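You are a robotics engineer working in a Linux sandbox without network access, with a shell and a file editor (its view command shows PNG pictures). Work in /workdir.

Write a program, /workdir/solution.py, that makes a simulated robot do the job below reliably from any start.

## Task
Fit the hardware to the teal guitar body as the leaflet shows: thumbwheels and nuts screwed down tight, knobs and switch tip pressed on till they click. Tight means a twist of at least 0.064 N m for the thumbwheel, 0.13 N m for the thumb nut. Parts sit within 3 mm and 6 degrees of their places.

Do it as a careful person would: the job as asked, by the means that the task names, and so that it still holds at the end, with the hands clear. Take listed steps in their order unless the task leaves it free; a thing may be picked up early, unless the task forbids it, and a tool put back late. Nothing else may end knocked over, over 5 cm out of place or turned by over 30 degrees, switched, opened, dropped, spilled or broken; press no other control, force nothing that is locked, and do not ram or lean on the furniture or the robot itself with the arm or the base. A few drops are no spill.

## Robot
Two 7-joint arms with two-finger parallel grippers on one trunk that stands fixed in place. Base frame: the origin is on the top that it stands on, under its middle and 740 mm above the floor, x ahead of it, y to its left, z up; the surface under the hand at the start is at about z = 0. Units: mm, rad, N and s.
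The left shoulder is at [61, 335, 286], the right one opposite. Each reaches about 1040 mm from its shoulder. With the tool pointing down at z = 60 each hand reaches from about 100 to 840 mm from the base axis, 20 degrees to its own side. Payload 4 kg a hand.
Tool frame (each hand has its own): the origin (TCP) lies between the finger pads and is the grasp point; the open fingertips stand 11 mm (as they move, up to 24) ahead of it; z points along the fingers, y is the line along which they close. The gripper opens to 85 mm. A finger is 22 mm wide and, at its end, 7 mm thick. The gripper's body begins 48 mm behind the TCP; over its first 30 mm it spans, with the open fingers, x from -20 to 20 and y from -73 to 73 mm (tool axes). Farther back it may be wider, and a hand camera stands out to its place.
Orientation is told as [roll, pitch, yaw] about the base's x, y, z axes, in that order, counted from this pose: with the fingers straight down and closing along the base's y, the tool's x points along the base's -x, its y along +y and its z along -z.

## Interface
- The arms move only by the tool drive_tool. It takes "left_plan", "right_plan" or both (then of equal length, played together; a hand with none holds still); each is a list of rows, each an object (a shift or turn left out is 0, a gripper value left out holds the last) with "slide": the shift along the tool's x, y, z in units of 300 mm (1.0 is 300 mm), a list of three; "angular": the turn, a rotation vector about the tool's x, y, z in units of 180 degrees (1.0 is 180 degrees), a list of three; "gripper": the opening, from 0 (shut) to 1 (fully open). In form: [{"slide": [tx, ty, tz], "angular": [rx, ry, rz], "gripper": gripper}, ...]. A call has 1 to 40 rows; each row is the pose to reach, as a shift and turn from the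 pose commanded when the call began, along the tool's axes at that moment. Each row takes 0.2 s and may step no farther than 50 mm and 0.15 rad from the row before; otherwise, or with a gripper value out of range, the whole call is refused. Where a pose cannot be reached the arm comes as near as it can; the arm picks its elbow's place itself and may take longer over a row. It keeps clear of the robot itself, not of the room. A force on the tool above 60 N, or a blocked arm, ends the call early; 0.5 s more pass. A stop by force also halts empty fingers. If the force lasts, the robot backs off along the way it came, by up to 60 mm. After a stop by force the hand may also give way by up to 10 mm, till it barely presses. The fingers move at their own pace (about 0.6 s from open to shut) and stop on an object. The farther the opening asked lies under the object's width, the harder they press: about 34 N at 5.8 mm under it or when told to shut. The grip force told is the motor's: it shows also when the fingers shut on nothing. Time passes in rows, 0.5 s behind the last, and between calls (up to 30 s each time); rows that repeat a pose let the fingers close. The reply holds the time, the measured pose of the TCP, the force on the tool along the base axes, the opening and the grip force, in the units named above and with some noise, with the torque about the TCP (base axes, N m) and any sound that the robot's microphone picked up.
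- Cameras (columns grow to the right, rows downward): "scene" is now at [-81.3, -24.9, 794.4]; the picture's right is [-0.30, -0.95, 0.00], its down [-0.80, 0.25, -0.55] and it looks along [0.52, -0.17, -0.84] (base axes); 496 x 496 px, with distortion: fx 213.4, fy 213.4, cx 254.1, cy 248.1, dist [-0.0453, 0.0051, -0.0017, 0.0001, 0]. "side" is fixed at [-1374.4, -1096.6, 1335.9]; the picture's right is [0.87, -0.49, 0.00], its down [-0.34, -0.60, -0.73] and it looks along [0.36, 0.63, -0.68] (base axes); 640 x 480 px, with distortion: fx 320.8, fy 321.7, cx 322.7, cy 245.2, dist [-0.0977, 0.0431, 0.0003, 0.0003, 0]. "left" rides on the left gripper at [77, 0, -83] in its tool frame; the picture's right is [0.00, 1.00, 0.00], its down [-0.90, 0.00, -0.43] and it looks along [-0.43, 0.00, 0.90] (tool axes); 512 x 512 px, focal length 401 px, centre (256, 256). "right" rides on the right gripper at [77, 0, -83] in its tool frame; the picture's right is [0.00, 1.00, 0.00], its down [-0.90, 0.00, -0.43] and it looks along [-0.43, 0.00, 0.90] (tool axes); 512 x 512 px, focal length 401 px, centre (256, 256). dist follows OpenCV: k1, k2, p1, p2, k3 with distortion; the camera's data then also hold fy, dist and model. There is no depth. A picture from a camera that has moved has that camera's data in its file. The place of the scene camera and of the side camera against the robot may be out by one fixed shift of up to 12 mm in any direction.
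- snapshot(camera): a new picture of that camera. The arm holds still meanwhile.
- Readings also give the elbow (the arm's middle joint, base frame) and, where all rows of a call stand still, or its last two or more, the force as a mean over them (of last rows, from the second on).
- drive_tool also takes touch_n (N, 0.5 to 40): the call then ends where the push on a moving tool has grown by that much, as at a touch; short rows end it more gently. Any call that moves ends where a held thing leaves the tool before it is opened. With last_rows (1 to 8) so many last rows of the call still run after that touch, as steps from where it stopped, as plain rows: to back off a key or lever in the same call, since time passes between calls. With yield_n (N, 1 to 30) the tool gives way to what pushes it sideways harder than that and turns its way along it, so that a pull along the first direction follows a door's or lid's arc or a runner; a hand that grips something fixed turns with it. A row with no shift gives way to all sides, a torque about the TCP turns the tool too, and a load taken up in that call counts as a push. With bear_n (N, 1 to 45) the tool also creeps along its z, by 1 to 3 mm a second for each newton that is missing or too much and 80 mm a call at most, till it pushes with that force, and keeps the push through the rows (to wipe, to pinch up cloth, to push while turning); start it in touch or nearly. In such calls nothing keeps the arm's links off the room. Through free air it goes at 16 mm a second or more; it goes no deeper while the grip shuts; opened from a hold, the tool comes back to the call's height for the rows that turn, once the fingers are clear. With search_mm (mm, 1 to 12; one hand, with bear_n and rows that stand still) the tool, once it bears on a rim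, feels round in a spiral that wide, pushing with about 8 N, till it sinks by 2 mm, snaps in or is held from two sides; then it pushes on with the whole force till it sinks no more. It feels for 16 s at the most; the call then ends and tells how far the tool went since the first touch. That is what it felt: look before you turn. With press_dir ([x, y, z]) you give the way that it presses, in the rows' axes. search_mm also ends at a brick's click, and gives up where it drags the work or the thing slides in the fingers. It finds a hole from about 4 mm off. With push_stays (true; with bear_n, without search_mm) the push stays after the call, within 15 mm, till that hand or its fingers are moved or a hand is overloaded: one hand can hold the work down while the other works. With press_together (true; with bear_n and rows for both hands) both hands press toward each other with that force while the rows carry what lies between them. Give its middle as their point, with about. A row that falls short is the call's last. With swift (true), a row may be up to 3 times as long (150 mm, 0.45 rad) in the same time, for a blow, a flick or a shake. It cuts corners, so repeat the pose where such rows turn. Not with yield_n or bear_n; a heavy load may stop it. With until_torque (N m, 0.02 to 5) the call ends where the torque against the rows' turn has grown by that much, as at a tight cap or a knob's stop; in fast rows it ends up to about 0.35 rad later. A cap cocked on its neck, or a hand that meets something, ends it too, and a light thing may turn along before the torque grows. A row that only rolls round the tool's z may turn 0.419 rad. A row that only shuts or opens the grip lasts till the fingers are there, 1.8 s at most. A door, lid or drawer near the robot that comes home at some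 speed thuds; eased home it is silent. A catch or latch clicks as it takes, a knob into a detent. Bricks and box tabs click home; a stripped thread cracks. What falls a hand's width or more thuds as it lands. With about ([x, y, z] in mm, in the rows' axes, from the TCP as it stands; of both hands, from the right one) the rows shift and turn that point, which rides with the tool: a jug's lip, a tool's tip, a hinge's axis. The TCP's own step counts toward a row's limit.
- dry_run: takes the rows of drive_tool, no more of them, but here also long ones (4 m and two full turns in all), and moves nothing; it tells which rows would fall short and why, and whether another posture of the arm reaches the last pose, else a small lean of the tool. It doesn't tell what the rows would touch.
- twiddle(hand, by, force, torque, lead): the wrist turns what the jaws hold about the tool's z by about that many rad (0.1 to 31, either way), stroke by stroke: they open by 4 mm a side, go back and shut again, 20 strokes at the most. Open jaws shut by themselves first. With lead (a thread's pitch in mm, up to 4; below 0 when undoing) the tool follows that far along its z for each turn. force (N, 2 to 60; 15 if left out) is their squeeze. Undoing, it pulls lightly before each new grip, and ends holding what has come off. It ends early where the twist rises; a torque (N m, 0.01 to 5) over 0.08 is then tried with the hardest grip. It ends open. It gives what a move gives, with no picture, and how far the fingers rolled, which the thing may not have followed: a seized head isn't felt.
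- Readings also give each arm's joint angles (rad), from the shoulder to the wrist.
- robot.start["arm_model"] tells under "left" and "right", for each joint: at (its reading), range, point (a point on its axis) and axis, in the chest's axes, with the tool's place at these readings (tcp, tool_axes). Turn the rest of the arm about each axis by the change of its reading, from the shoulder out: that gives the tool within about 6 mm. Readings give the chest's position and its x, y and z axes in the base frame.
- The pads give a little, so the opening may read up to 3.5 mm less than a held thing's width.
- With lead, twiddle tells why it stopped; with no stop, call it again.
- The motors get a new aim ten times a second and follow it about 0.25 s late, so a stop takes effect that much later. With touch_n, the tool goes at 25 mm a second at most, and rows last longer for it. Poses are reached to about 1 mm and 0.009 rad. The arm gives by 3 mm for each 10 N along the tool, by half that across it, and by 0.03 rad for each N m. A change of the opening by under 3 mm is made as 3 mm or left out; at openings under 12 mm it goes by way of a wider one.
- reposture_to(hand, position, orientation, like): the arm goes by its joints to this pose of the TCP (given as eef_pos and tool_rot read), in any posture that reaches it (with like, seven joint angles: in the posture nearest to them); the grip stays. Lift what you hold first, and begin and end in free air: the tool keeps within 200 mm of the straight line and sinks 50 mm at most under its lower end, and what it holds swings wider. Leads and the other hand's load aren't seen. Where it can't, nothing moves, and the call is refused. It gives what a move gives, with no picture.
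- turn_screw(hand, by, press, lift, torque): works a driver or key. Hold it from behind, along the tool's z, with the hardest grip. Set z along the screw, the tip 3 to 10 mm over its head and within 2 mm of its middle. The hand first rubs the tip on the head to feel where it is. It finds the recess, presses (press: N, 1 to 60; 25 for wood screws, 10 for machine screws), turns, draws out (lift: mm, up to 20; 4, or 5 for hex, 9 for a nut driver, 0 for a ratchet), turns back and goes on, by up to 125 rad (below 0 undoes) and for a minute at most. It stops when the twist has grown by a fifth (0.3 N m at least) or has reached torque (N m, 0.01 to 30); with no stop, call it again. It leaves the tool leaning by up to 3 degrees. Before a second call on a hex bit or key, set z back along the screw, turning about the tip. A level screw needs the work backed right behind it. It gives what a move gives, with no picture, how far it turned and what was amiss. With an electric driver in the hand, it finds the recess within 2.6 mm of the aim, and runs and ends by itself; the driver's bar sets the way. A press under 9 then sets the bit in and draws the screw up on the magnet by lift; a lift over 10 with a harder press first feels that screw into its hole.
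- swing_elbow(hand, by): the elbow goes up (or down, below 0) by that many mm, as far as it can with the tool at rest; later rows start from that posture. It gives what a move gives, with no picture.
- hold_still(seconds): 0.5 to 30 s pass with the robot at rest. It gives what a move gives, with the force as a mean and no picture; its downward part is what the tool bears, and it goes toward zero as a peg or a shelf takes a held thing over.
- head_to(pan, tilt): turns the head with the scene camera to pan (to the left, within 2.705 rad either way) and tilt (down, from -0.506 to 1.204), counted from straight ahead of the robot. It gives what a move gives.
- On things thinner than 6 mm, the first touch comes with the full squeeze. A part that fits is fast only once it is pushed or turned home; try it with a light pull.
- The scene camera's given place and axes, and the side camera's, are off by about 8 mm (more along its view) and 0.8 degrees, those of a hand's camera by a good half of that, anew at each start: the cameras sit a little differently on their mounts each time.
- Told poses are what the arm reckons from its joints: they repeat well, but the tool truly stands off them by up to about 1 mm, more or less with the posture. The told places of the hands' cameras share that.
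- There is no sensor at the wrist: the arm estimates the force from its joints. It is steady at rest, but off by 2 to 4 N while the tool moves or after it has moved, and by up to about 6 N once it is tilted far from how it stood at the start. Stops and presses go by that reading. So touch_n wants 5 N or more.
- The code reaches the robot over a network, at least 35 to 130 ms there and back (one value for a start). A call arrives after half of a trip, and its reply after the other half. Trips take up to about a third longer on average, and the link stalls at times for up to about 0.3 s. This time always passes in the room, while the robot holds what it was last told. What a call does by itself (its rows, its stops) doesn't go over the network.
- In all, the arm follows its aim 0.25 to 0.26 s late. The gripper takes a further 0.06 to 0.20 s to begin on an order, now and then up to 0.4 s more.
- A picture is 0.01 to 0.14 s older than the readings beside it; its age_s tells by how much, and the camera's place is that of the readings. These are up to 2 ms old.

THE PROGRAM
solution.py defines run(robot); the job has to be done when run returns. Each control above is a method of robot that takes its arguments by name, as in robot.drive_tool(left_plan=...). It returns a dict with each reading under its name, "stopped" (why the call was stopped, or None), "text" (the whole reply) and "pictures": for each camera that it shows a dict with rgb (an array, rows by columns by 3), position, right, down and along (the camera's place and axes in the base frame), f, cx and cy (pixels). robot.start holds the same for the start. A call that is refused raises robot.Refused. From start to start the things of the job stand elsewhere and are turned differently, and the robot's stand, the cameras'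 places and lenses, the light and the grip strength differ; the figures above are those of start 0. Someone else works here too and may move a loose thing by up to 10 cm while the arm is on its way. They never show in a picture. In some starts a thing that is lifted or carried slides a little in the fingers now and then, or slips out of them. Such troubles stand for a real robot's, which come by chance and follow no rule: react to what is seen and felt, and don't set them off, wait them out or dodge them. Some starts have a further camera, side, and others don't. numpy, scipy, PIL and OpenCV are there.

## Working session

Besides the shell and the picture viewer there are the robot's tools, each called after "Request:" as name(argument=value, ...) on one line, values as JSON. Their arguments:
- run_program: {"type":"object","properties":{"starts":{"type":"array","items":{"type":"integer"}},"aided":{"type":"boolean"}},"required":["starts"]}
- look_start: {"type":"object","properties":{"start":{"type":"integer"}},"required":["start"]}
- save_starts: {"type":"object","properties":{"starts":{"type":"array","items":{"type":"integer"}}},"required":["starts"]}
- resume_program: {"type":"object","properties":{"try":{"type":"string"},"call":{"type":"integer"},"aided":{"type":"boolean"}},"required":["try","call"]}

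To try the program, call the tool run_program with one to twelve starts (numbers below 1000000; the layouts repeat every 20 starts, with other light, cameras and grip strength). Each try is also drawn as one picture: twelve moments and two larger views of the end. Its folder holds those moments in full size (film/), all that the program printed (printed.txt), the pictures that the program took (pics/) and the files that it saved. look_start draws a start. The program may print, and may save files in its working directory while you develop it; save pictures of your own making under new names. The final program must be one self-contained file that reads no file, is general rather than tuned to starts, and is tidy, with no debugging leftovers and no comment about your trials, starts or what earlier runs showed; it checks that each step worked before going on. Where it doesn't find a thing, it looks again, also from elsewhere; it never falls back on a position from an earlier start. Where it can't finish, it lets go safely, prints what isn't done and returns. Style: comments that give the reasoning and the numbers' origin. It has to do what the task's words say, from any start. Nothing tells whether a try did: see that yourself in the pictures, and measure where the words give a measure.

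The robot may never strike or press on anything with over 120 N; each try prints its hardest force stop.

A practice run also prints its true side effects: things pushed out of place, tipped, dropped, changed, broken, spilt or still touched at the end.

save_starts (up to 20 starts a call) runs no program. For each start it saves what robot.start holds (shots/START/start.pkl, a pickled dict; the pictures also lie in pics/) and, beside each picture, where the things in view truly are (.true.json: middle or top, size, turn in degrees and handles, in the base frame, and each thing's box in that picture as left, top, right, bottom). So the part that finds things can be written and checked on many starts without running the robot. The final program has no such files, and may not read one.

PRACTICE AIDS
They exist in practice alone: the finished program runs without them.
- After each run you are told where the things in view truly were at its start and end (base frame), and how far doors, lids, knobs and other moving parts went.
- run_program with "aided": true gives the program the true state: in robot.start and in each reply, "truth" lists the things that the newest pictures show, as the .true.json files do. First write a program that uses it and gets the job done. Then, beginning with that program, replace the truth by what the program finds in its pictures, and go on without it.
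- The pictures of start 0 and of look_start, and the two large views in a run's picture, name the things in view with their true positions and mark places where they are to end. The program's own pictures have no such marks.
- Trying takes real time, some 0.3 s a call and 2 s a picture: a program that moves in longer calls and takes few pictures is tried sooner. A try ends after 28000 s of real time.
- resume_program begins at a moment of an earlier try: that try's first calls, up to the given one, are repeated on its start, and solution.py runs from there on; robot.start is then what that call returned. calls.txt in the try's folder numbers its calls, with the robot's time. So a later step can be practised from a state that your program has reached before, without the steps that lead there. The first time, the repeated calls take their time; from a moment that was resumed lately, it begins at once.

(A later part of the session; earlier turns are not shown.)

View /workdir/dev/v/m.png

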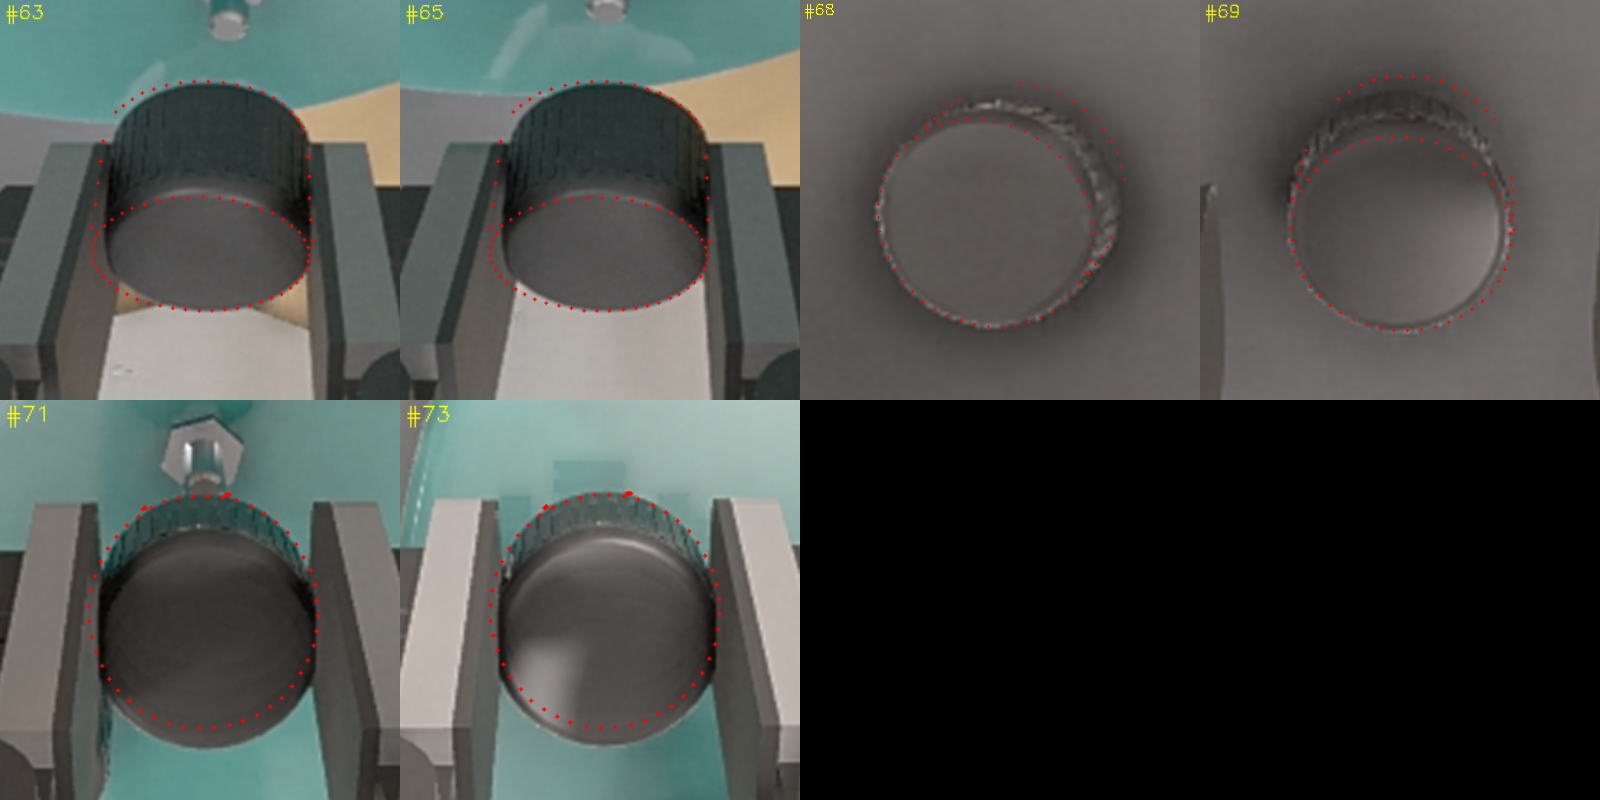

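```bash
cd /workdir; wc -l src/*; cat src/a_head.py src/b_view.py src/c_arm.py
```

```text
    91 src/a_head.py
   109 src/b_view.py
   343 src/c_arm.py
    61 src/d_room.py
   161 src/e_edges.py
    78 src/f_body.py
   166 src/g_parts.py
   182 src/h_find.py
    72 src/i_grips.py
   368 src/j_bench.py
   467 src/k_work.py
  2098 total
"""Fit the hardware to the teal guitar body in the leaflet's order.

Units are mm, rad and N; places are in the base frame unless a name says otherwise.
"""
import collections
import contextlib
import copy
import functools
import itertools
import math
import re

import cv2
import numpy as np
from scipy import ndimage
from scipy.spatial.transform import Rotation

UP = np.array([0.0, 0.0, 1.0])


class Trouble(Exception):
    """A step did not work; the text says what was seen or felt."""


# ---------------------------------------------------------------- geometry

def wrap(angle, period=2 * math.pi):
    return (angle + period / 2) % period - period / 2


def unit(vector):
    return vector / np.maximum(np.linalg.norm(vector, axis=-1, keepdims=True), 1e-9)


def turn(rotation_vector):
    return Rotation.from_rotvec(rotation_vector).as_matrix()


def turn_z(angle):
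    c, s = math.cos(angle), math.sin(angle)
    return np.array([[c, -s, 0.0], [s, c, 0.0], [0.0, 0.0, 1.0]])


def turn_y(angle):
    c, s = math.cos(angle), math.sin(angle)
    return np.array([[c, 0.0, s], [0.0, 1.0, 0.0], [-s, 0.0, c]])


class Pose:
    """A place p and three axes, the columns of R. a @ b is b seen from the frame that holds a."""

    def __init__(self, p=(0.0, 0.0, 0.0), R=np.eye(3)):
        self.p = np.array(p, float)
        self.R = R

    def __matmul__(self, other):
        return Pose(self.apply(other.p), self.R @ other.R)

    def apply(self, points):
        return np.asarray(points, float) @ self.R.T + self.p

    def local(self, points):
        return (np.asarray(points, float) - self.p) @ self.R

    def inverse(self):
        return Pose(-self.p @ self.R, self.R.T)

    def shifted(self, by):
        return Pose(self.p + by, self.R)

    def towards(self, other, share):
        swing = Rotation.from_matrix(self.R.T @ other.R).as_rotvec()
        return Pose(self.p + share * (other.p - self.p), self.R @ turn(share * swing))

    def gap(self, other):
        """Distance and angle to another pose."""
        cosine = (np.trace(self.R.T @ other.R) - 1) / 2
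        return np.linalg.norm(other.p - self.p), math.acos(min(1.0, max(-1.0, cosine)))

    @property
    def yaw(self):
        return math.atan2(self.R[1, 0], self.R[0, 0])


def upright(p, yaw=0.0):
    return Pose(p, turn_z(yaw))


def tool_axes(heading, lean=0.0):
    """Fingers down and the camera towards heading; a lean above 0 lifts the camera's side."""
    return turn_z(heading) @ np.diag([1.0, -1.0, -1.0]) @ turn_y(lean)


# ---------------------------------------------------------------- pictures

CAMERA_TILT = math.atan2(0.43, 0.90)    # with this lean a hand camera looks straight down
HAND_CAMERA = Pose((77, 0, -83), turn_y(-CAMERA_TILT) @ turn_z(math.pi / 2))    # from the data sheet


class View:
    """One picture with its camera."""

    def __init__(self, picture):
        self.rgb = picture['rgb'].astype(np.float32)
        u, _, vt = np.linalg.svd(np.array([picture['right'], picture['down'], picture['along']]).T)
        self.camera = self.told = Pose(picture['position'], u @ vt)
        self.focal = np.array([picture['f'], picture.get('fy', picture['f'])])
        self.centre = np.array([picture['cx'], picture['cy']])
        self.dist = picture.get('dist')
        self.usable = np.pad(np.ones(np.subtract(self.rgb.shape[:2], 6), np.uint8), 3)
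        self.grey = None        # the colour that the mat has in this camera's pictures
        self.tool = None        # the pose of the tool that carried the camera

    def remount(self, mount):
        """mount is the shift and the turn by which the camera stands off its told place."""
        self.camera = self.told @ Pose(mount[:3], turn(mount[3:]))
        return self

    def hide(self, corners, margin=0):
        """Leave out what a convex thing with these corners covers, and a margin of so many pixels."""
        silhouette = cv2.convexHull(self.project(corners).astype(np.int32))
        cv2.fillConvexPoly(self.usable, silhouette, 0)
        cv2.polylines(self.usable, [silhouette], True, 0, 1 + 2 * margin)

    def project(self, points):
        c = self.camera.local(points)
        xy = c[..., :2] / np.maximum(c[..., 2:], 1e-3)
        if self.dist is not None:
            k1, k2, p1, p2, k3 = self.dist
            x, y = np.moveaxis(np.clip(xy, -2, 2), -1, 0)
            r = x * x + y * y
            s = 1 + r * (k1 + r * (k2 + r * k3))
            xy = np.stack([x * s + 2 * p1 * x * y + p2 * (r + 2 * x * x),
                           y * s + 2 * p2 * x * y + p1 * (r + 2 * y * y)], -1)
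        return np.clip(self.centre + self.focal * xy, -1e4, 1e4)

    def colours(self, pixels):
        return sample(self.rgb, pixels)

    def shows(self, pixels):
        return sample(self.usable, pixels, cv2.INTER_NEAREST, cv2.BORDER_CONSTANT) > 0

    def tones(self, rgb):
        """Colours against the mat's, as logarithms: how light, how warm (red over blue), how lime."""
        red, green, blue = np.moveaxis(np.log(rgb / self.grey + 0.03), -1, 0)
        return np.stack([green, red - blue, green - (red + blue) / 2], -1)

    def footprint(self):
        """The piece of the table that it shows, up to 520 mm from the camera."""
        rays = np.array([(x, y, 1) for x in (-0.64, 0.64) for y in (-0.64, 0.6)]) @ self.camera.R.T
        corners = self.camera.p + rays * np.minimum(self.camera.p[2] / np.maximum(-rays[:, 2:], 1e-3), 520)
        return Grid(corners.min(0)[:2], corners.max(0)[:2], 1)

    def directions(self):
        return directions(self.rgb, 1.3, 1.2)


def directions(picture, blur, grain):
    """The direction of the edge at each pixel, as cosine and sine of its doubled angle.

    Doubling makes dark-to-light and light-to-dark alike. The length is about 1 for any slope steeper
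    than grain (levels a pixel), so that black on grey counts like white on grey."""
    picture = cv2.GaussianBlur(picture, (0, 0), blur)
    dx, dy = cv2.Sobel(picture, -1, 1, 0, scale=1 / 8), cv2.Sobel(picture, -1, 0, 1, scale=1 / 8)
    xx, yy, xy = (cv2.transform(a * b, np.ones((1, 3))) for a, b in ((dx, dx), (dy, dy), (dx, dy)))
    return np.dstack([yy - xx, -2 * xy]) / (xx + yy + grain ** 2)[..., None]


def sample(image, pixels, how=cv2.INTER_LINEAR, border=cv2.BORDER_REPLICATE):
    """The image's values at pixels (..., 2). remap takes only 32767 a side, hence the folding."""
    flat = np.asarray(pixels, np.float32).reshape(-1, 2)
    folded = np.resize(flat, (len(flat) // 256 + 1, 256, 2))
    values = cv2.remap(image, folded, None, how, borderMode=border)
    return values.reshape((-1,) + image.shape[2:])[:len(flat)].reshape(pixels.shape[:-1] + image.shape[2:])


class Grid:
    """Square cells on a level plane; the first index runs along x."""

    def __init__(self, low, high, cell):
        self.low, self.cell = np.array(low, float), cell
        self.xy = np.stack(np.meshgrid(np.arange(low[0], high[0], cell),
                                       np.arange(low[1], high[1], cell), indexing='ij'), -1)
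        self.shape = self.xy.shape[:2]

    def at(self, z):
        return np.dstack([self.xy, np.full(self.shape, float(z))])

    def pixels(self, points):
        return ((np.asarray(points)[..., :2] - self.low) / self.cell)[..., ::-1]

    def lookup(self, values, points):
        return sample(values, self.pixels(points), cv2.INTER_NEAREST)

    def fill(self, *polygons):
        mask = np.zeros(self.shape, np.uint8)
        for polygon in polygons:
            cv2.fillPoly(mask, [np.round(self.pixels(polygon) * 16).astype(np.int32)], 1, shift=4)
        return mask


# ---------------------------------------------------------------- arms

UPPER_ARM, FOREARM, WRIST_TO_TCP = 421.0, 314.0, 309.0    # from robot.start["arm_model"]
SHOULDERS = {'left': np.array([60.0, 330.0, 286.0]), 'right': np.array([60.0, -330.0, 286.0])}
ROW_MM, ROW_RAD = 45.0, 0.135   # a tenth under the limits of one row
FULL_OPEN = 85.0
PAD_HALF = 11.0                 # half a finger's width


def tip_reach(opening):
    """How far the fingertips stand ahead of the TCP: 11 mm when open, on 57 mm parallel links."""
    return math.sqrt(57.0 ** 2 - (opening / 2 - 5.9) ** 2) - 32.8


def hand_balls(width, spare=0.0):
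    """The hand as balls (x, y, z, radius) in the tool frame, for all openings from width to width + spare.

    The fingers' balls are points on their edges."""
    tip, opening = tip_reach(width), min(width + spare, FULL_OPEN)
    inner, balls = opening / 2, []
    for side in (-1, 1):
        # A pad is 7 to 8 mm thick; 6.5 mm up its backing makes that 13 mm.
        balls += [(x, side * y, z, 1.0) for x in (-PAD_HALF, 0, PAD_HALF)
                  for y, z in ((width / 2, tip), (inner + 8, tip), (inner + 13, tip - 6.5), (inner + 14, tip - 22))]
        balls += [(0, side * (inner + 10), tip - 42, 18.0), (0, side * (38 + opening / 6), -52, 23.0)]
    balls += [(0, 0, -70, 30.0), (-34, 0, -103, 30.0), (60, 0, -105, 26.0), (85, 0, -97, 24.0), (52, 0, -160, 34.0)]
    balls += [(0, 0, -z, 47.0) for z in (112, 150, 190, 230, 270, 309)]
    return np.array(balls)


def hand_corners(opening):
    """Convex pieces, in the tool frame, that cover what the hand's camera sees of the hand."""
    tip, inner = tip_reach(opening), opening / 2
    section = ((inner - 1, tip + 2), (inner + 11, tip + 2), (inner + 17, tip - 6), (inner - 1, tip - 60),
               (inner + 45, tip - 38), (inner + 70, tip - 60))
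    fingers = [[(x, side * y, z) for x in (-14, 14) for y, z in section] for side in (-1, 1)]
    return fingers + [[(x, y, -46) for x in (0, 22) for y in (-50, 50)]]


def radius_for(shoulder_angle, rise):
    """How far out the wrist is, at this rise over the shoulder, when the upper arm leans out by that angle."""
    drop = UPPER_ARM * math.cos(shoulder_angle) - rise
    return UPPER_ARM * math.sin(shoulder_angle) + math.sqrt(max(FOREARM ** 2 - drop ** 2, 0.0))


def straight(start, goal, step=10.0):
    """Poses along the straight way, both ends included."""
    distance, angle = start.gap(goal)
    return [start.towards(goal, share) for share in np.linspace(0, 1, 2 + int(max(distance / step, angle / 0.06)))]


def paced(path):
    """Cut a finely sampled path into rows that keep within a row's limits and start and end gently."""
    gaps = [a.gap(b) for a, b in zip(path, path[1:])]
    run = np.cumsum([0.0] + [max(d / ROW_MM, a / ROW_RAD) + 1e-9 for d, a in gaps])
    if run[-1] < 0.1:
        return path[-1:]
    middles = np.arange(math.ceil(run[-1]) + 2) + 0.5
    steps = np.minimum(2, np.minimum(middles, middles[::-1]))
    places = np.interp(np.cumsum(steps) * run[-1] / steps.sum(), run, np.arange(len(path)))
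    index = np.minimum(places.astype(int), len(path) - 2)
    return [path[i].towards(path[i + 1], place - i) for i, place in zip(index, places)]


class Arm:
    """One arm with its gripper and camera. aim is the pose from which the next rows count."""

    def __init__(self, robot, name):
        self.robot, self.name = robot, name
        self.side = 1 if name == 'left' else -1
        self.shoulder = SHOULDERS[name]
        self.reply = robot.start
        self.aim = self.pose
        self.mount = np.zeros(6)    # see View.remount
        self.grey = None            # see View.tones
        self.heard_click = False
        self.parked = False
        self.load = None            # the part in the fingers
        self.held = None            # its pose in the tool's frame
        self.holding = 0.0          # the opening read when it was gripped

    # ---- readings

    def read(self, key):
        return np.array(self.reply[f'{self.name}_{key}'], float)

    @property
    def pose(self):
        axes = Rotation.from_euler('xyz', self.read('tool_rot')).as_matrix() @ np.diag([-1.0, 1.0, -1.0])
        return Pose(self.read('eef_pos'), axes)

    @property
    def width(self):
        return min(float(self.read('gripper_width')), FULL_OPEN)

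    @property
    def lift(self):
        """The upward force on the tool. It has an offset, so only its changes count."""
        return self.read('contact_force')[2]

    def call(self, control, **arguments):
        """Use one of the robot's controls. Returns why it ended early, or None."""
        try:
            self.reply = getattr(self.robot, control)(**arguments)
        except self.robot.Refused as refusal:
            raise Trouble(f'{control} was refused: {refusal}') from None
        text = self.reply['text']
        self.heard_click |= bool(re.search(r'heard:.*(snap|click)', text))
        log_call(self, control, arguments)  # DEV
        return self.reply['stopped'] or ('a row was out of reach' if 'out of reach' in text else None)

    def look(self):
        self.settle()
        view = View(self.robot.snapshot(camera=self.name)['pictures'][self.name]).remount(self.mount)
        view.tool, view.grey = self.pose, self.grey
        for corners in hand_corners(self.width):
            view.hide(view.tool.apply(corners))
        log_view(self, view)  # DEV
        return view

    def would_show(self, poses, points):
        """For each pose of the tool, the share of the points that its camera has in view past the fingers."""
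        view = View(self.robot.start['pictures'][self.name])
        view.camera = HAND_CAMERA
        for corners in hand_corners(self.width):
            view.hide(corners)
        return [view.shows(view.project(pose.local(points))).mean() for pose in poses]

    # ---- moving

    def plan(self, rows, opening=None):
        plan, before = [], np.zeros(3)
        for pose in rows:
            step = self.aim.inverse() @ pose
            angular = Rotation.from_matrix(step.R).as_rotvec()
            # Past half a turn the vector has to grow on instead of flipping over.
            before = min(angular, angular - 2 * math.pi * unit(angular), key=lambda v: np.linalg.norm(v - before))
            row = {'slide': (step.p / 300).tolist(), 'angular': (before / math.pi).tolist()}
            if opening is not None:
                row['gripper'] = min(opening / FULL_OPEN, 1.0)
            plan.append(row)
        return {f'{self.name}_plan': plan}

    def drive(self, rows, opening=None, **options):
        """Play the rows. Returns why they ended early, or None."""
        while rows:
            # Rows are given as turns from the call's first pose; beyond 2.8 rad a new call is begun.
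            count = next((k for k, row in enumerate(rows[:40]) if k and self.aim.gap(row)[1] > 2.8), 40)
            batch, rows = rows[:count], rows[count:]
            stopped = self.call('drive_tool', **self.plan(batch, opening), **options)
            self.aim = batch[-1]
            if stopped or 'bear_n' in options:
                self.settle()
                return stopped
        return None

    def settle(self):
        """Wait till the arm has stopped swaying, and count on from where it stands.

        The arm stays up to 1 mm off what is commanded; counting from the reading takes that out."""
        for _ in range(6):
            before = self.pose
            self.call('hold_still', seconds=0.5)
            if before.gap(self.pose)[0] < 0.12:
                break
        self.aim = self.pose

    def grip(self, opening):
        self.drive([self.aim], opening)

    def slide(self, goal):
        """A short, straight move through free air."""
        stopped = self.drive(paced(straight(self.aim, goal)))
        if stopped:
            raise Trouble(f'the {self.name} arm was stopped: {stopped}')

    def approach(self, goal, rises):
        """Come down over goal in stages, ending at the last of the rises.

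        Each stop is off to the side by a steady part and by about 0.3 mm of chance. Going by the
        mean of all stops takes out the one without chasing the other."""
        for count, rise in enumerate(rises, 2):
            self.slide(goal.shifted(rise * UP))
            self.aim = self.aim.shifted((self.pose.p - self.aim.p) / count)

    def feel(self, *poses, step=1.5):
        """Go slowly through these poses or to the first touch. Returns how far above the last the tool ends."""
        rows = [row for start, goal in zip((self.aim, *poses), poses) for row in straight(start, goal, step)[1:]]
        # The force reading is off by up to 4 N on the move, so 7 N is the lightest sure touch.
        self.drive(rows, touch_n=7)
        return self.pose.p[2] - poses[-1].p[2]

    def push(self, force, **options):
        """Bear straight down."""
        return self.drive([self.aim] * 5, bear_n=force, press_dir=(-self.aim.R[2]).tolist(), **options)

    def ease(self, unloaded):
        """Take the push off, or the hand would jump down on opening. The arm gives 0.3 mm a newton."""
        for _ in range(3):
            if self.lift - unloaded > 3:
                self.drive(straight(self.aim, self.aim.shifted(UP * 0.3 * (self.lift - unloaded - 1)), 3)[1:])
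                self.settle()

    def can_follow(self, rows):
        """Ask the robot. dry_run takes only 40 rows, but long ones, so the rows are thinned out."""
        every = math.ceil(len(rows) / 40)
        try:
            text = self.robot.dry_run(**self.plan(rows[::-every][::-1]))['text']
            if 'every row is in reach' not in text: log('   dry run:', text[:200].replace('\n', ' / '))  # DEV
            return 'every row is in reach' in text
        except self.robot.Refused:
            return False

    def raise_elbow(self):
        """The arm picks its elbow's place itself. All planning here assumes that it stands up."""
        if abs(self.read('joint angles')[2]) > 0.9 and self.read('joint angles')[1] > 0:
            self.call('swing_elbow', hand=self.name, by=300)
            self.settle()
        _, shoulder, twist, *_ = self.read('joint angles')
        if (abs(twist) > 1.3 or shoulder < -0.1) and self.aim.p[2] > 250:
            # The shoulder has flipped over; the way back leads through the upright upper arm.
            _, azimuth, _, _, _, roll = self.polar(self.aim)
            goal = self.from_polar([radius_for(0, 330), azimuth, 307, 0, 0, np.clip(roll, -2, 2)])
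            angles = Rotation.from_matrix(goal.R @ np.diag([-1.0, 1.0, -1.0])).as_euler('xyz')
            with contextlib.suppress(Trouble):
                self.call('reposture_to', hand=self.name, position=goal.p.tolist(), orientation=angles.tolist(),
                          like=self.joints_for(goal))
                self.settle()

    # ---- a rough model of the arm, for choosing poses and ways

    def elbow_for(self, pose):
        """The wrist's middle, and the elbow's place when it stands straight above the line to it."""
        wrist = pose.p - WRIST_TO_TCP * pose.R[:, 2]
        offset = wrist - self.shoulder
        distance, radius = math.hypot(*offset), max(math.hypot(*offset[:2]), 1e-6)
        cosine = (UPPER_ARM ** 2 + distance ** 2 - FOREARM ** 2) / (2 * UPPER_ARM * distance)
        rise = math.atan2(offset[2], radius) + math.acos(min(1.0, cosine))
        return wrist, self.shoulder + UPPER_ARM * np.append(offset[:2] / radius * math.cos(rise), math.sin(rise))

    def joints_for(self, pose):
        """The joint angles for a pose with the elbow up."""
        wrist, elbow = self.elbow_for(pose)
        azimuth = math.atan2(wrist[1] - self.shoulder[1], wrist[0] - self.shoulder[0])
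        out, across, _ = turn_z(azimuth).T
        upper, fore, (x, y, z) = (elbow - self.shoulder) / UPPER_ARM, unit(wrist - elbow), pose.R.T
        twist = math.atan2(z @ across, z @ (fore[2] * out - (fore @ out) * UP))
        return [-self.side * azimuth, math.atan2(upper @ out, upper[2]), 0.0, math.acos(min(1.0, upper @ fore)),
                self.side * twist, math.acos(min(1.0, fore @ z)), -self.side * math.atan2(fore @ y, fore @ x)]

    def strain(self, pose):
        """0 for a comfortable pose, more near joint limits and singular postures, infinite beyond."""
        distance = math.hypot(*(pose.p - WRIST_TO_TCP * pose.R[:, 2] - self.shoulder))
        # The elbow's range allows 244 to 735 mm from shoulder to wrist.
        if not 252 < distance < 724:
            return math.inf
        swing, shoulder, _, _, twist, bend, roll = self.joints_for(pose)
        if abs(swing) > 2.4 or shoulder < 0.05 or abs(twist) > 2 or bend > 1.92 or abs(roll) > 2.65:
            return math.inf
        return (max(0.0, 290 - distance) / 60 + max(0.0, distance - 680) / 60 + 8 * max(0.0, 0.22 - shoulder)
                + 3 * max(0.0, 0.45 - bend) + 0.1 * abs(roll) + 1.5 * max(0.0, abs(roll) - 1.9))

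    def polar(self, pose):
        """A pose as the arm sees it: the wrist's radius and azimuth about the shoulder, the TCP's
        height, and the tool's tilt (two values) and roll against the arm's upright plane."""
        offset = pose.p - WRIST_TO_TCP * pose.R[:, 2] - self.shoulder
        azimuth = math.atan2(offset[1], offset[0])
        axes = turn_z(-azimuth) @ pose.R
        across = math.hypot(axes[0, 2], axes[1, 2])
        tilt = np.array([axes[1, 2], -axes[0, 2], 0.0]) * math.atan2(across, -axes[2, 2]) / max(across, 1e-9)
        level = turn(-tilt) @ axes
        roll = math.atan2(level[1, 0], level[0, 0])
        # Of roll's values a turn apart, the one that the last joint has.
        last_joint = -self.side * self.joints_for(pose)[6]
        return np.array([math.hypot(*offset[:2]), azimuth, pose.p[2], *tilt[:2], last_joint + wrap(roll - last_joint)])

    def from_polar(self, polar):
        radius, azimuth, z, tilt_x, tilt_y, roll = polar
        axes = turn_z(azimuth) @ turn([tilt_x, tilt_y, 0.0]) @ tool_axes(roll)
        p = self.shoulder + turn_z(azimuth)[:, 0] * radius + WRIST_TO_TCP * axes[:, 2]
        return Pose([p[0], p[1], z], axes)

    def routes(self, goal):
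        """Ways to goal, the lowest first, each as three paths: up, across and down.

        A swing round the shoulder rolls the way that the last joint allows, not the shortest way,
        and keeps the upper arm leaning out, since upright it is singular and may flip over. Its
        different radii give a choice of ways past the mast."""
        def raised(pose):
            while pose.p[2] < height - 0.1:
                higher = pose.shifted(UP * min(20, height - pose.p[2]))
                if self.strain(higher) > self.strain(pose) + 0.5 and self.strain(higher) > 1.5:
                    break
                pose = higher
            return pose

        def aloft(polar, radius):
            rise = height + WRIST_TO_TCP * math.cos(math.hypot(*polar[3:5])) - self.shoulder[2]
            least = max(radius_for(0.22, rise), math.sqrt(max(265 ** 2 - rise ** 2, 0.0)))
            return np.r_[min(max(radius, least), math.sqrt(max(722 ** 2 - rise ** 2, 0.0))), polar[1], height, polar[3:]]

        top = max(self.aim.p[2], goal.p[2])
        for height in [top] + [z for z in (top + 35, 130, 210, 310, 380) if z > top + 20]:
            leave, arrive = raised(self.aim), raised(goal)
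            up, down = straight(self.aim, leave), straight(arrive, goal)
            start, end = self.polar(leave), self.polar(arrive)
            last_joint = -self.side * self.read('joint angles')[6]
            start[5] = last_joint + wrap(start[5] - last_joint)
            across = straight(leave, arrive)
            worst = max(self.strain(leave), self.strain(arrive)) + 0.5
            if abs(end[5] - start[5]) + abs(end[1] - start[1]) < 3 and max(map(self.strain, across)) < worst:
                yield up, across, down
            for radii in [(start[0], end[0])] + [(radius, radius) for radius in (end[0], start[0], 450, 350, 550)]:
                corners = [aloft(start, start[0]), aloft(start, radii[0]), aloft(end, radii[1]), aloft(end, end[0])]
                swing = [self.from_polar(a + share * (b - a)) for a, b in zip(corners, corners[1:])
                         for share in np.linspace(0, 1, 2 + int(np.abs((b - a) / [15, 0.03, 15, 0.08, 0.08, 0.1]).max()))]
                yield up, straight(leave, swing[0]) + swing + straight(swing[-1], arrive), down

    def balls(self, poses, hand):
        """Hand, forearm and upper arm as balls in the base frame: their centres for each pose, and their radii."""
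        wrists, elbows = np.moveaxis([self.elbow_for(pose) for pose in poses], 1, 0)
        links = [wrists + (elbows - wrists) * k / 4 for k in (1, 2, 3, 4)]
        links += [elbows + (self.shoulder - elbows) * k / 5 for k in (1, 2)]
        hands = np.array([pose.apply(hand[:, :3]) for pose in poses])
        return np.hstack([hands, np.stack(links, 1)]), np.r_[hand[:, 3], np.full(6, 60.0)]

    def hand(self):
        """The hand as it is now, with what it holds, as balls in the tool frame."""
        balls = hand_balls(self.width)
        if self.load is None:
            return balls
        points = self.held.apply(self.load.kind.corners)
        return np.vstack([balls, np.column_stack([points, np.ones(len(points))])])

    def rods(self, pose, elbow):
        wrist = pose.p - WRIST_TO_TCP * pose.R[:, 2]
        return [Rod(self.shoulder, elbow, 60), Rod(elbow, wrist, 60), Rod(wrist, pose.p, 100)]

    def parking(self, azimuth=1.2):
        """A pose out to its own side and above everything."""
        return self.from_polar([470, self.side * azimuth, 330, 0, 0, 0])
```

```bash
cd /workdir; cat src/d_room.py src/e_edges.py
```

```text
# ---------------------------------------------------------------- obstacles

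AMPLE = 12.0    # a gap beyond which more room is no gain


class Rod:
    def __init__(self, start, end, radius):
        self.start, self.span, self.radius = np.array(start, float), np.subtract(end, start), radius

    def gaps(self, centres, radii):
        offset = centres - self.start
        share = np.clip(offset @ self.span / (self.span @ self.span), 0, 1)
        return np.linalg.norm(offset - share[..., None] * self.span, axis=-1) - self.radius - radii


class Prism:
    """A polygon, widened by a margin, that stands on the table and reaches up to top."""

    def __init__(self, polygon, top, margin=0.0):
        self.polygon, self.top, self.margin = np.asarray(polygon, float)[:, :2], top, margin
        self.middle = self.polygon.mean(0)
        self.radius = np.linalg.norm(self.polygon - self.middle, axis=1).max()

    def gaps(self, centres, radii):
        above = np.maximum(centres[..., 2] - self.top, 0)
        level = np.maximum(np.linalg.norm(centres[..., :2] - self.middle, axis=-1) - self.radius, 0)
        # Only near balls are worth the exact distance.
        near = np.hypot(level, above) < radii + 30
        offset = centres[near][:, None, :2] - self.polygon
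        edges = np.roll(self.polygon, -1, 0) - self.polygon
        share = np.clip((offset * edges).sum(-1) / (edges * edges).sum(-1), 0, 1)
        crossed = (offset[..., 1] < 0) != (offset[..., 1] < edges[:, 1])
        crossed &= (offset[..., 0] * edges[:, 1] < offset[..., 1] * edges[:, 0]) == (edges[:, 1] > 0)
        level[near] = np.linalg.norm(offset - share[..., None] * edges, axis=-1).min(1) * (crossed.sum(1) % 2 == 0)
        gaps = np.hypot(np.maximum(level - self.margin, 0), above) - radii
        # Heights are known well, so whatever passes over the top is as good as clear.
        return np.where(above > radii, np.maximum(gaps, AMPLE), gaps)


def hull(points):
    return cv2.convexHull(np.asarray(points, np.float32)[:, :2].copy())[:, 0].astype(float)


def circle(diameter, x=0.0, y=0.0, corners=24):
    """The polygon whose sides touch the circle."""
    angles, radius = np.arange(corners) * 2 * math.pi / corners, diameter / 2 / math.cos(math.pi / corners)
    return np.stack([x + radius * np.cos(angles), y + radius * np.sin(angles)], 1)


def box(length, width, x=0.0, y=0.0):
    return np.array([(-1, -1), (1, -1), (1, 1), (-1, 1)]) * [length / 2, width / 2] + [x, y]


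# The robot's fixed parts, measured in its own pictures: the mast's foot, bracket, pole and head,
# and each arm's column with the socket box behind it.
ROBOT_FEET = [Prism(circle(104), 50), Prism(box(150, 66, -18), 118)]
ROBOT_FEET += [Prism(polygon, top) for x, y, _ in SHOULDERS.values()
               for polygon, top in ((circle(96, x, y), 335), (box(50, 70, x - 40, y), 130))]
MAST = [Rod((0, 0, 100), (-170, 0, 700), 25), Rod((-170, 0, 700), (-90, 0, 800), 80)]


# ---------------------------------------------------------------- fitting shapes to edges

class Edges:
    """Points on a thing's edges, each with the edge's direction and the normals of its two faces.

    A smooth edge, as between the facets of a cylinder, shows only where it is the silhouette."""

    def __init__(self, points, tangents, faces, smooth):
        self.points, self.tangents, self.faces, self.smooth = points, tangents, faces, smooth

    def __add__(self, other):
        return Edges(*map(np.concatenate, zip(vars(self).values(), vars(other).values())))

    def __getitem__(self, chosen):
        return Edges(*(values[chosen] for values in vars(self).values()))

    def moved(self, pose):
        return Edges(pose.apply(self.points), self.tangents @ pose.R.T, self.faces @ pose.R.T, self.smooth)

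    def seen_from(self, eye):
        facing = (unit(eye - self.points)[:, None] * self.faces).sum(-1)
        return np.where(self.smooth, facing.prod(1) < 0, facing.max(1) > 0.2)


def join(edges):
    return functools.reduce(Edges.__add__, edges)


def edge(start, end, faces, smooth=False):
    count = math.ceil(np.linalg.norm(end - start) / 3)
    points = start + np.outer((np.arange(count) + 0.5) / count, end - start)
    return Edges(points, np.tile(unit(end - start), (count, 1)), np.tile(faces, (count, 1, 1)), np.full(count, smooth))


def lifted(polygon, z):
    return np.column_stack([polygon, np.full(len(polygon), float(z))])


def rim(polygon, z, face=UP, walled=False):
    """The edge round a counter-clockwise polygon on a level face; walled if the face ends there."""
    corners = lifted(polygon, z)
    return join(edge(a, b, [face, np.cross(unit(b - a), UP) if walled else face])
                for a, b in zip(corners, np.roll(corners, -1, 0)))


def solid(polygon, low, high, rounding=0.0):
    """The edges of an upright prism. A rounded top edge shows halfway round its bend, 0.3 radii in and down."""
    corners = lifted(polygon, low)
    walls = np.cross(unit(np.roll(corners, -1, 0) - corners), UP)
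    uprights = [edge(corner, corner + (high - low - rounding) * UP, faces, len(polygon) > 8)
                for corner, faces in zip(corners, zip(walls, np.roll(walls, 1, 0)))]
    top = polygon * (1 - 0.6 * rounding / np.ptp(polygon, axis=0))
    return join([rim(top, high - 0.3 * rounding, UP, True), rim(polygon, low, -UP, True), *uprights])


def contrast(steps):
    return np.linalg.norm(steps, axis=-1)


def trace(view, edges, reach, strength=contrast):
    """Look across each edge, up to reach pixels, for the strongest step in colour.

    Returns which points are in view, the pixels found, the direction searched and the strengths."""
    pixels = view.project(edges.points)
    along = unit(view.project(edges.points + 0.1 * edges.tangents) - pixels)
    across = along[:, ::-1] * [-1, 1]
    shown = view.shows(pixels) & edges.seen_from(view.camera.p)
    pixels, along, across = pixels[shown], along[shown], across[shown]
    offsets = np.arange(-reach - 1, reach + 1.1, 0.25)
    lines = pixels[:, None] + offsets[:, None] * across[:, None]
    profile = sum(view.colours(lines + k * along[:, None]) for k in (-1, 0, 1)) / 3
    steps, offsets = strength(profile[:, 8:] - profile[:, :-8]), offsets[4:-4]
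    # Of two edges the nearer is preferred, and a slope at the window's end is no edge.
    peaks = (steps[:, 1:-1] >= steps[:, :-2]) & (steps[:, 1:-1] > steps[:, 2:])
    merit = peaks * steps[:, 1:-1] / (1 + 2 * (offsets[1:-1] / reach) ** 2)
    row, k = np.arange(len(steps)), merit.argmax(1) + 1
    before, best, after = steps[row, k - 1], steps[row, k], steps[row, k + 1]
    fine = np.clip(0.125 * (before - after) / np.minimum(before - 2 * best + after, -1e-6), -0.2, 0.2)
    return shown, pixels + (offsets[k] + fine)[:, None] * across, across, np.maximum(best, 0) * peaks.any(1)


def fit_edges(scene, spread, reaches, strength=contrast):
    """Find the values x for which scene(x), a list of (view, edges), lies on the pictures' edges.

    spread is how far each value may be expected from 0. Returns x and, for each view, the number
    of points in view and how many of them lie on an edge."""
    spread = np.maximum(spread, 1e-6)
    x = np.zeros(len(spread))
    for reach in reaches:
        traced = [trace(view, edges, reach, strength) for view, edges in scene(x)]

        def misses(values):
            return np.concatenate([((view.project(edges.points[shown]) - pixels) * across).sum(1)
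                                   for (view, edges), (shown, pixels, across, _) in zip(scene(values), traced)])

        miss = misses(x)
        slopes = np.stack([misses(x + step) - miss for step in np.diag(spread) * 1e-3], 1) * 1e3
        clear = clearness(np.concatenate([t[3] for t in traced]))
        # Cauchy weights; the fit is linear enough to keep one set of slopes while they settle.
        step = np.zeros(len(x))
        for scale in (reach, reach / 2, reach / 4, reach / 4, reach / 4):
            weights = clear / (scale ** 2 + (miss + slopes @ step) ** 2)
            step = -np.linalg.solve(slopes.T * weights @ slopes + np.eye(len(x)), slopes.T * weights @ miss + x / spread)
        x = x + step * spread
    on_edge = clear * np.exp(-(miss + slopes @ step) ** 2 / 2)
    counts = [len(t[3]) for t in traced]
    return x, np.array(counts), np.array([part.sum() for part in np.split(on_edge, np.cumsum(counts)[:-1])])


def clearness(strength):
    """0 to 1. The pictures' grain makes steps of up to about 8 of 255 levels."""
    return strength ** 4 / (strength ** 4 + 12.0 ** 4)


def nudged(pose, x, axes=np.eye(3)):
    """The pose shifted by x[:3] and turned about its origin by x[3:6], both along these axes."""
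    return Pose(pose.p + axes @ x[:3], turn(axes @ x[3:6]) @ pose.R)


def agreement(view, edges, shifts, most=1000):
    """For each shift, the sum of how well the picture's edges run along these; each counts up to 1."""
    edges = edges[edges.seen_from(view.camera.p)]
    every = 1 + len(edges.points) // most
    points, tangents = edges.points[::every], edges.tangents[::every]
    if not len(points):
        return np.zeros(len(shifts))
    dx, dy = unit(view.project(points + 0.1 * tangents) - view.project(points)).T
    pixels = view.project(points + shifts[:, None])
    alike = (sample(view.directions, pixels) * np.stack([dx * dx - dy * dy, 2 * dx * dy], -1)).sum(-1)
    return every * (alike * view.shows(pixels)).sum(-1)


def locate(views, edges, pose, spread, axes=np.eye(3), x=(0,), y=(0,), z=(0,), roll=(0,), pitch=(0,), yaw=(0,)):
    """Fit a rigid shape to the pictures, starting from the best of all these nudges to its pose.

    Returns the pose and, for each view, a match from 0 to 1: the share of the edges that lie where
    the pose puts them and run its way. What is out of view counts against it beyond half of the shape."""
    shifts, turns = np.array(list(itertools.product(x, y, z)), float), list(itertools.product(roll, pitch, yaw))
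    start = pose
    if len(shifts) * len(turns) > 1:
        turned = [edges.moved(nudged(pose, np.r_[0.0, 0, 0, angles], axes)) for angles in turns]
        scores = np.array([sum(agreement(view, shape, shifts @ axes.T, 150) for view in views) for shape in turned])
        i, j = np.unravel_index(scores.argmax(), scores.shape)
        start = nudged(pose, np.r_[shifts[j], turns[i]], axes)

    def scene(values):
        moved = edges.moved(nudged(start, values, axes))
        return [(view, moved) for view in views]

    values, shown, found = fit_edges(scene, spread, (4, 3, 2, 2))
    along, facing = np.array([(max(0, agreement(view, shape, np.zeros((1, 3)))[0]), shape.seen_from(view.camera.p).sum())
                              for view, shape in scene(values)]).T
    return nudged(start, values, axes), np.sqrt(found * along) / np.maximum(shown, facing / 2 + 1)


def span(reach, step=1.0):
    """Even steps through 0 that reach about so far to each side."""
    count = round(reach / step)
    return np.arange(-count, count + 1) * step
```

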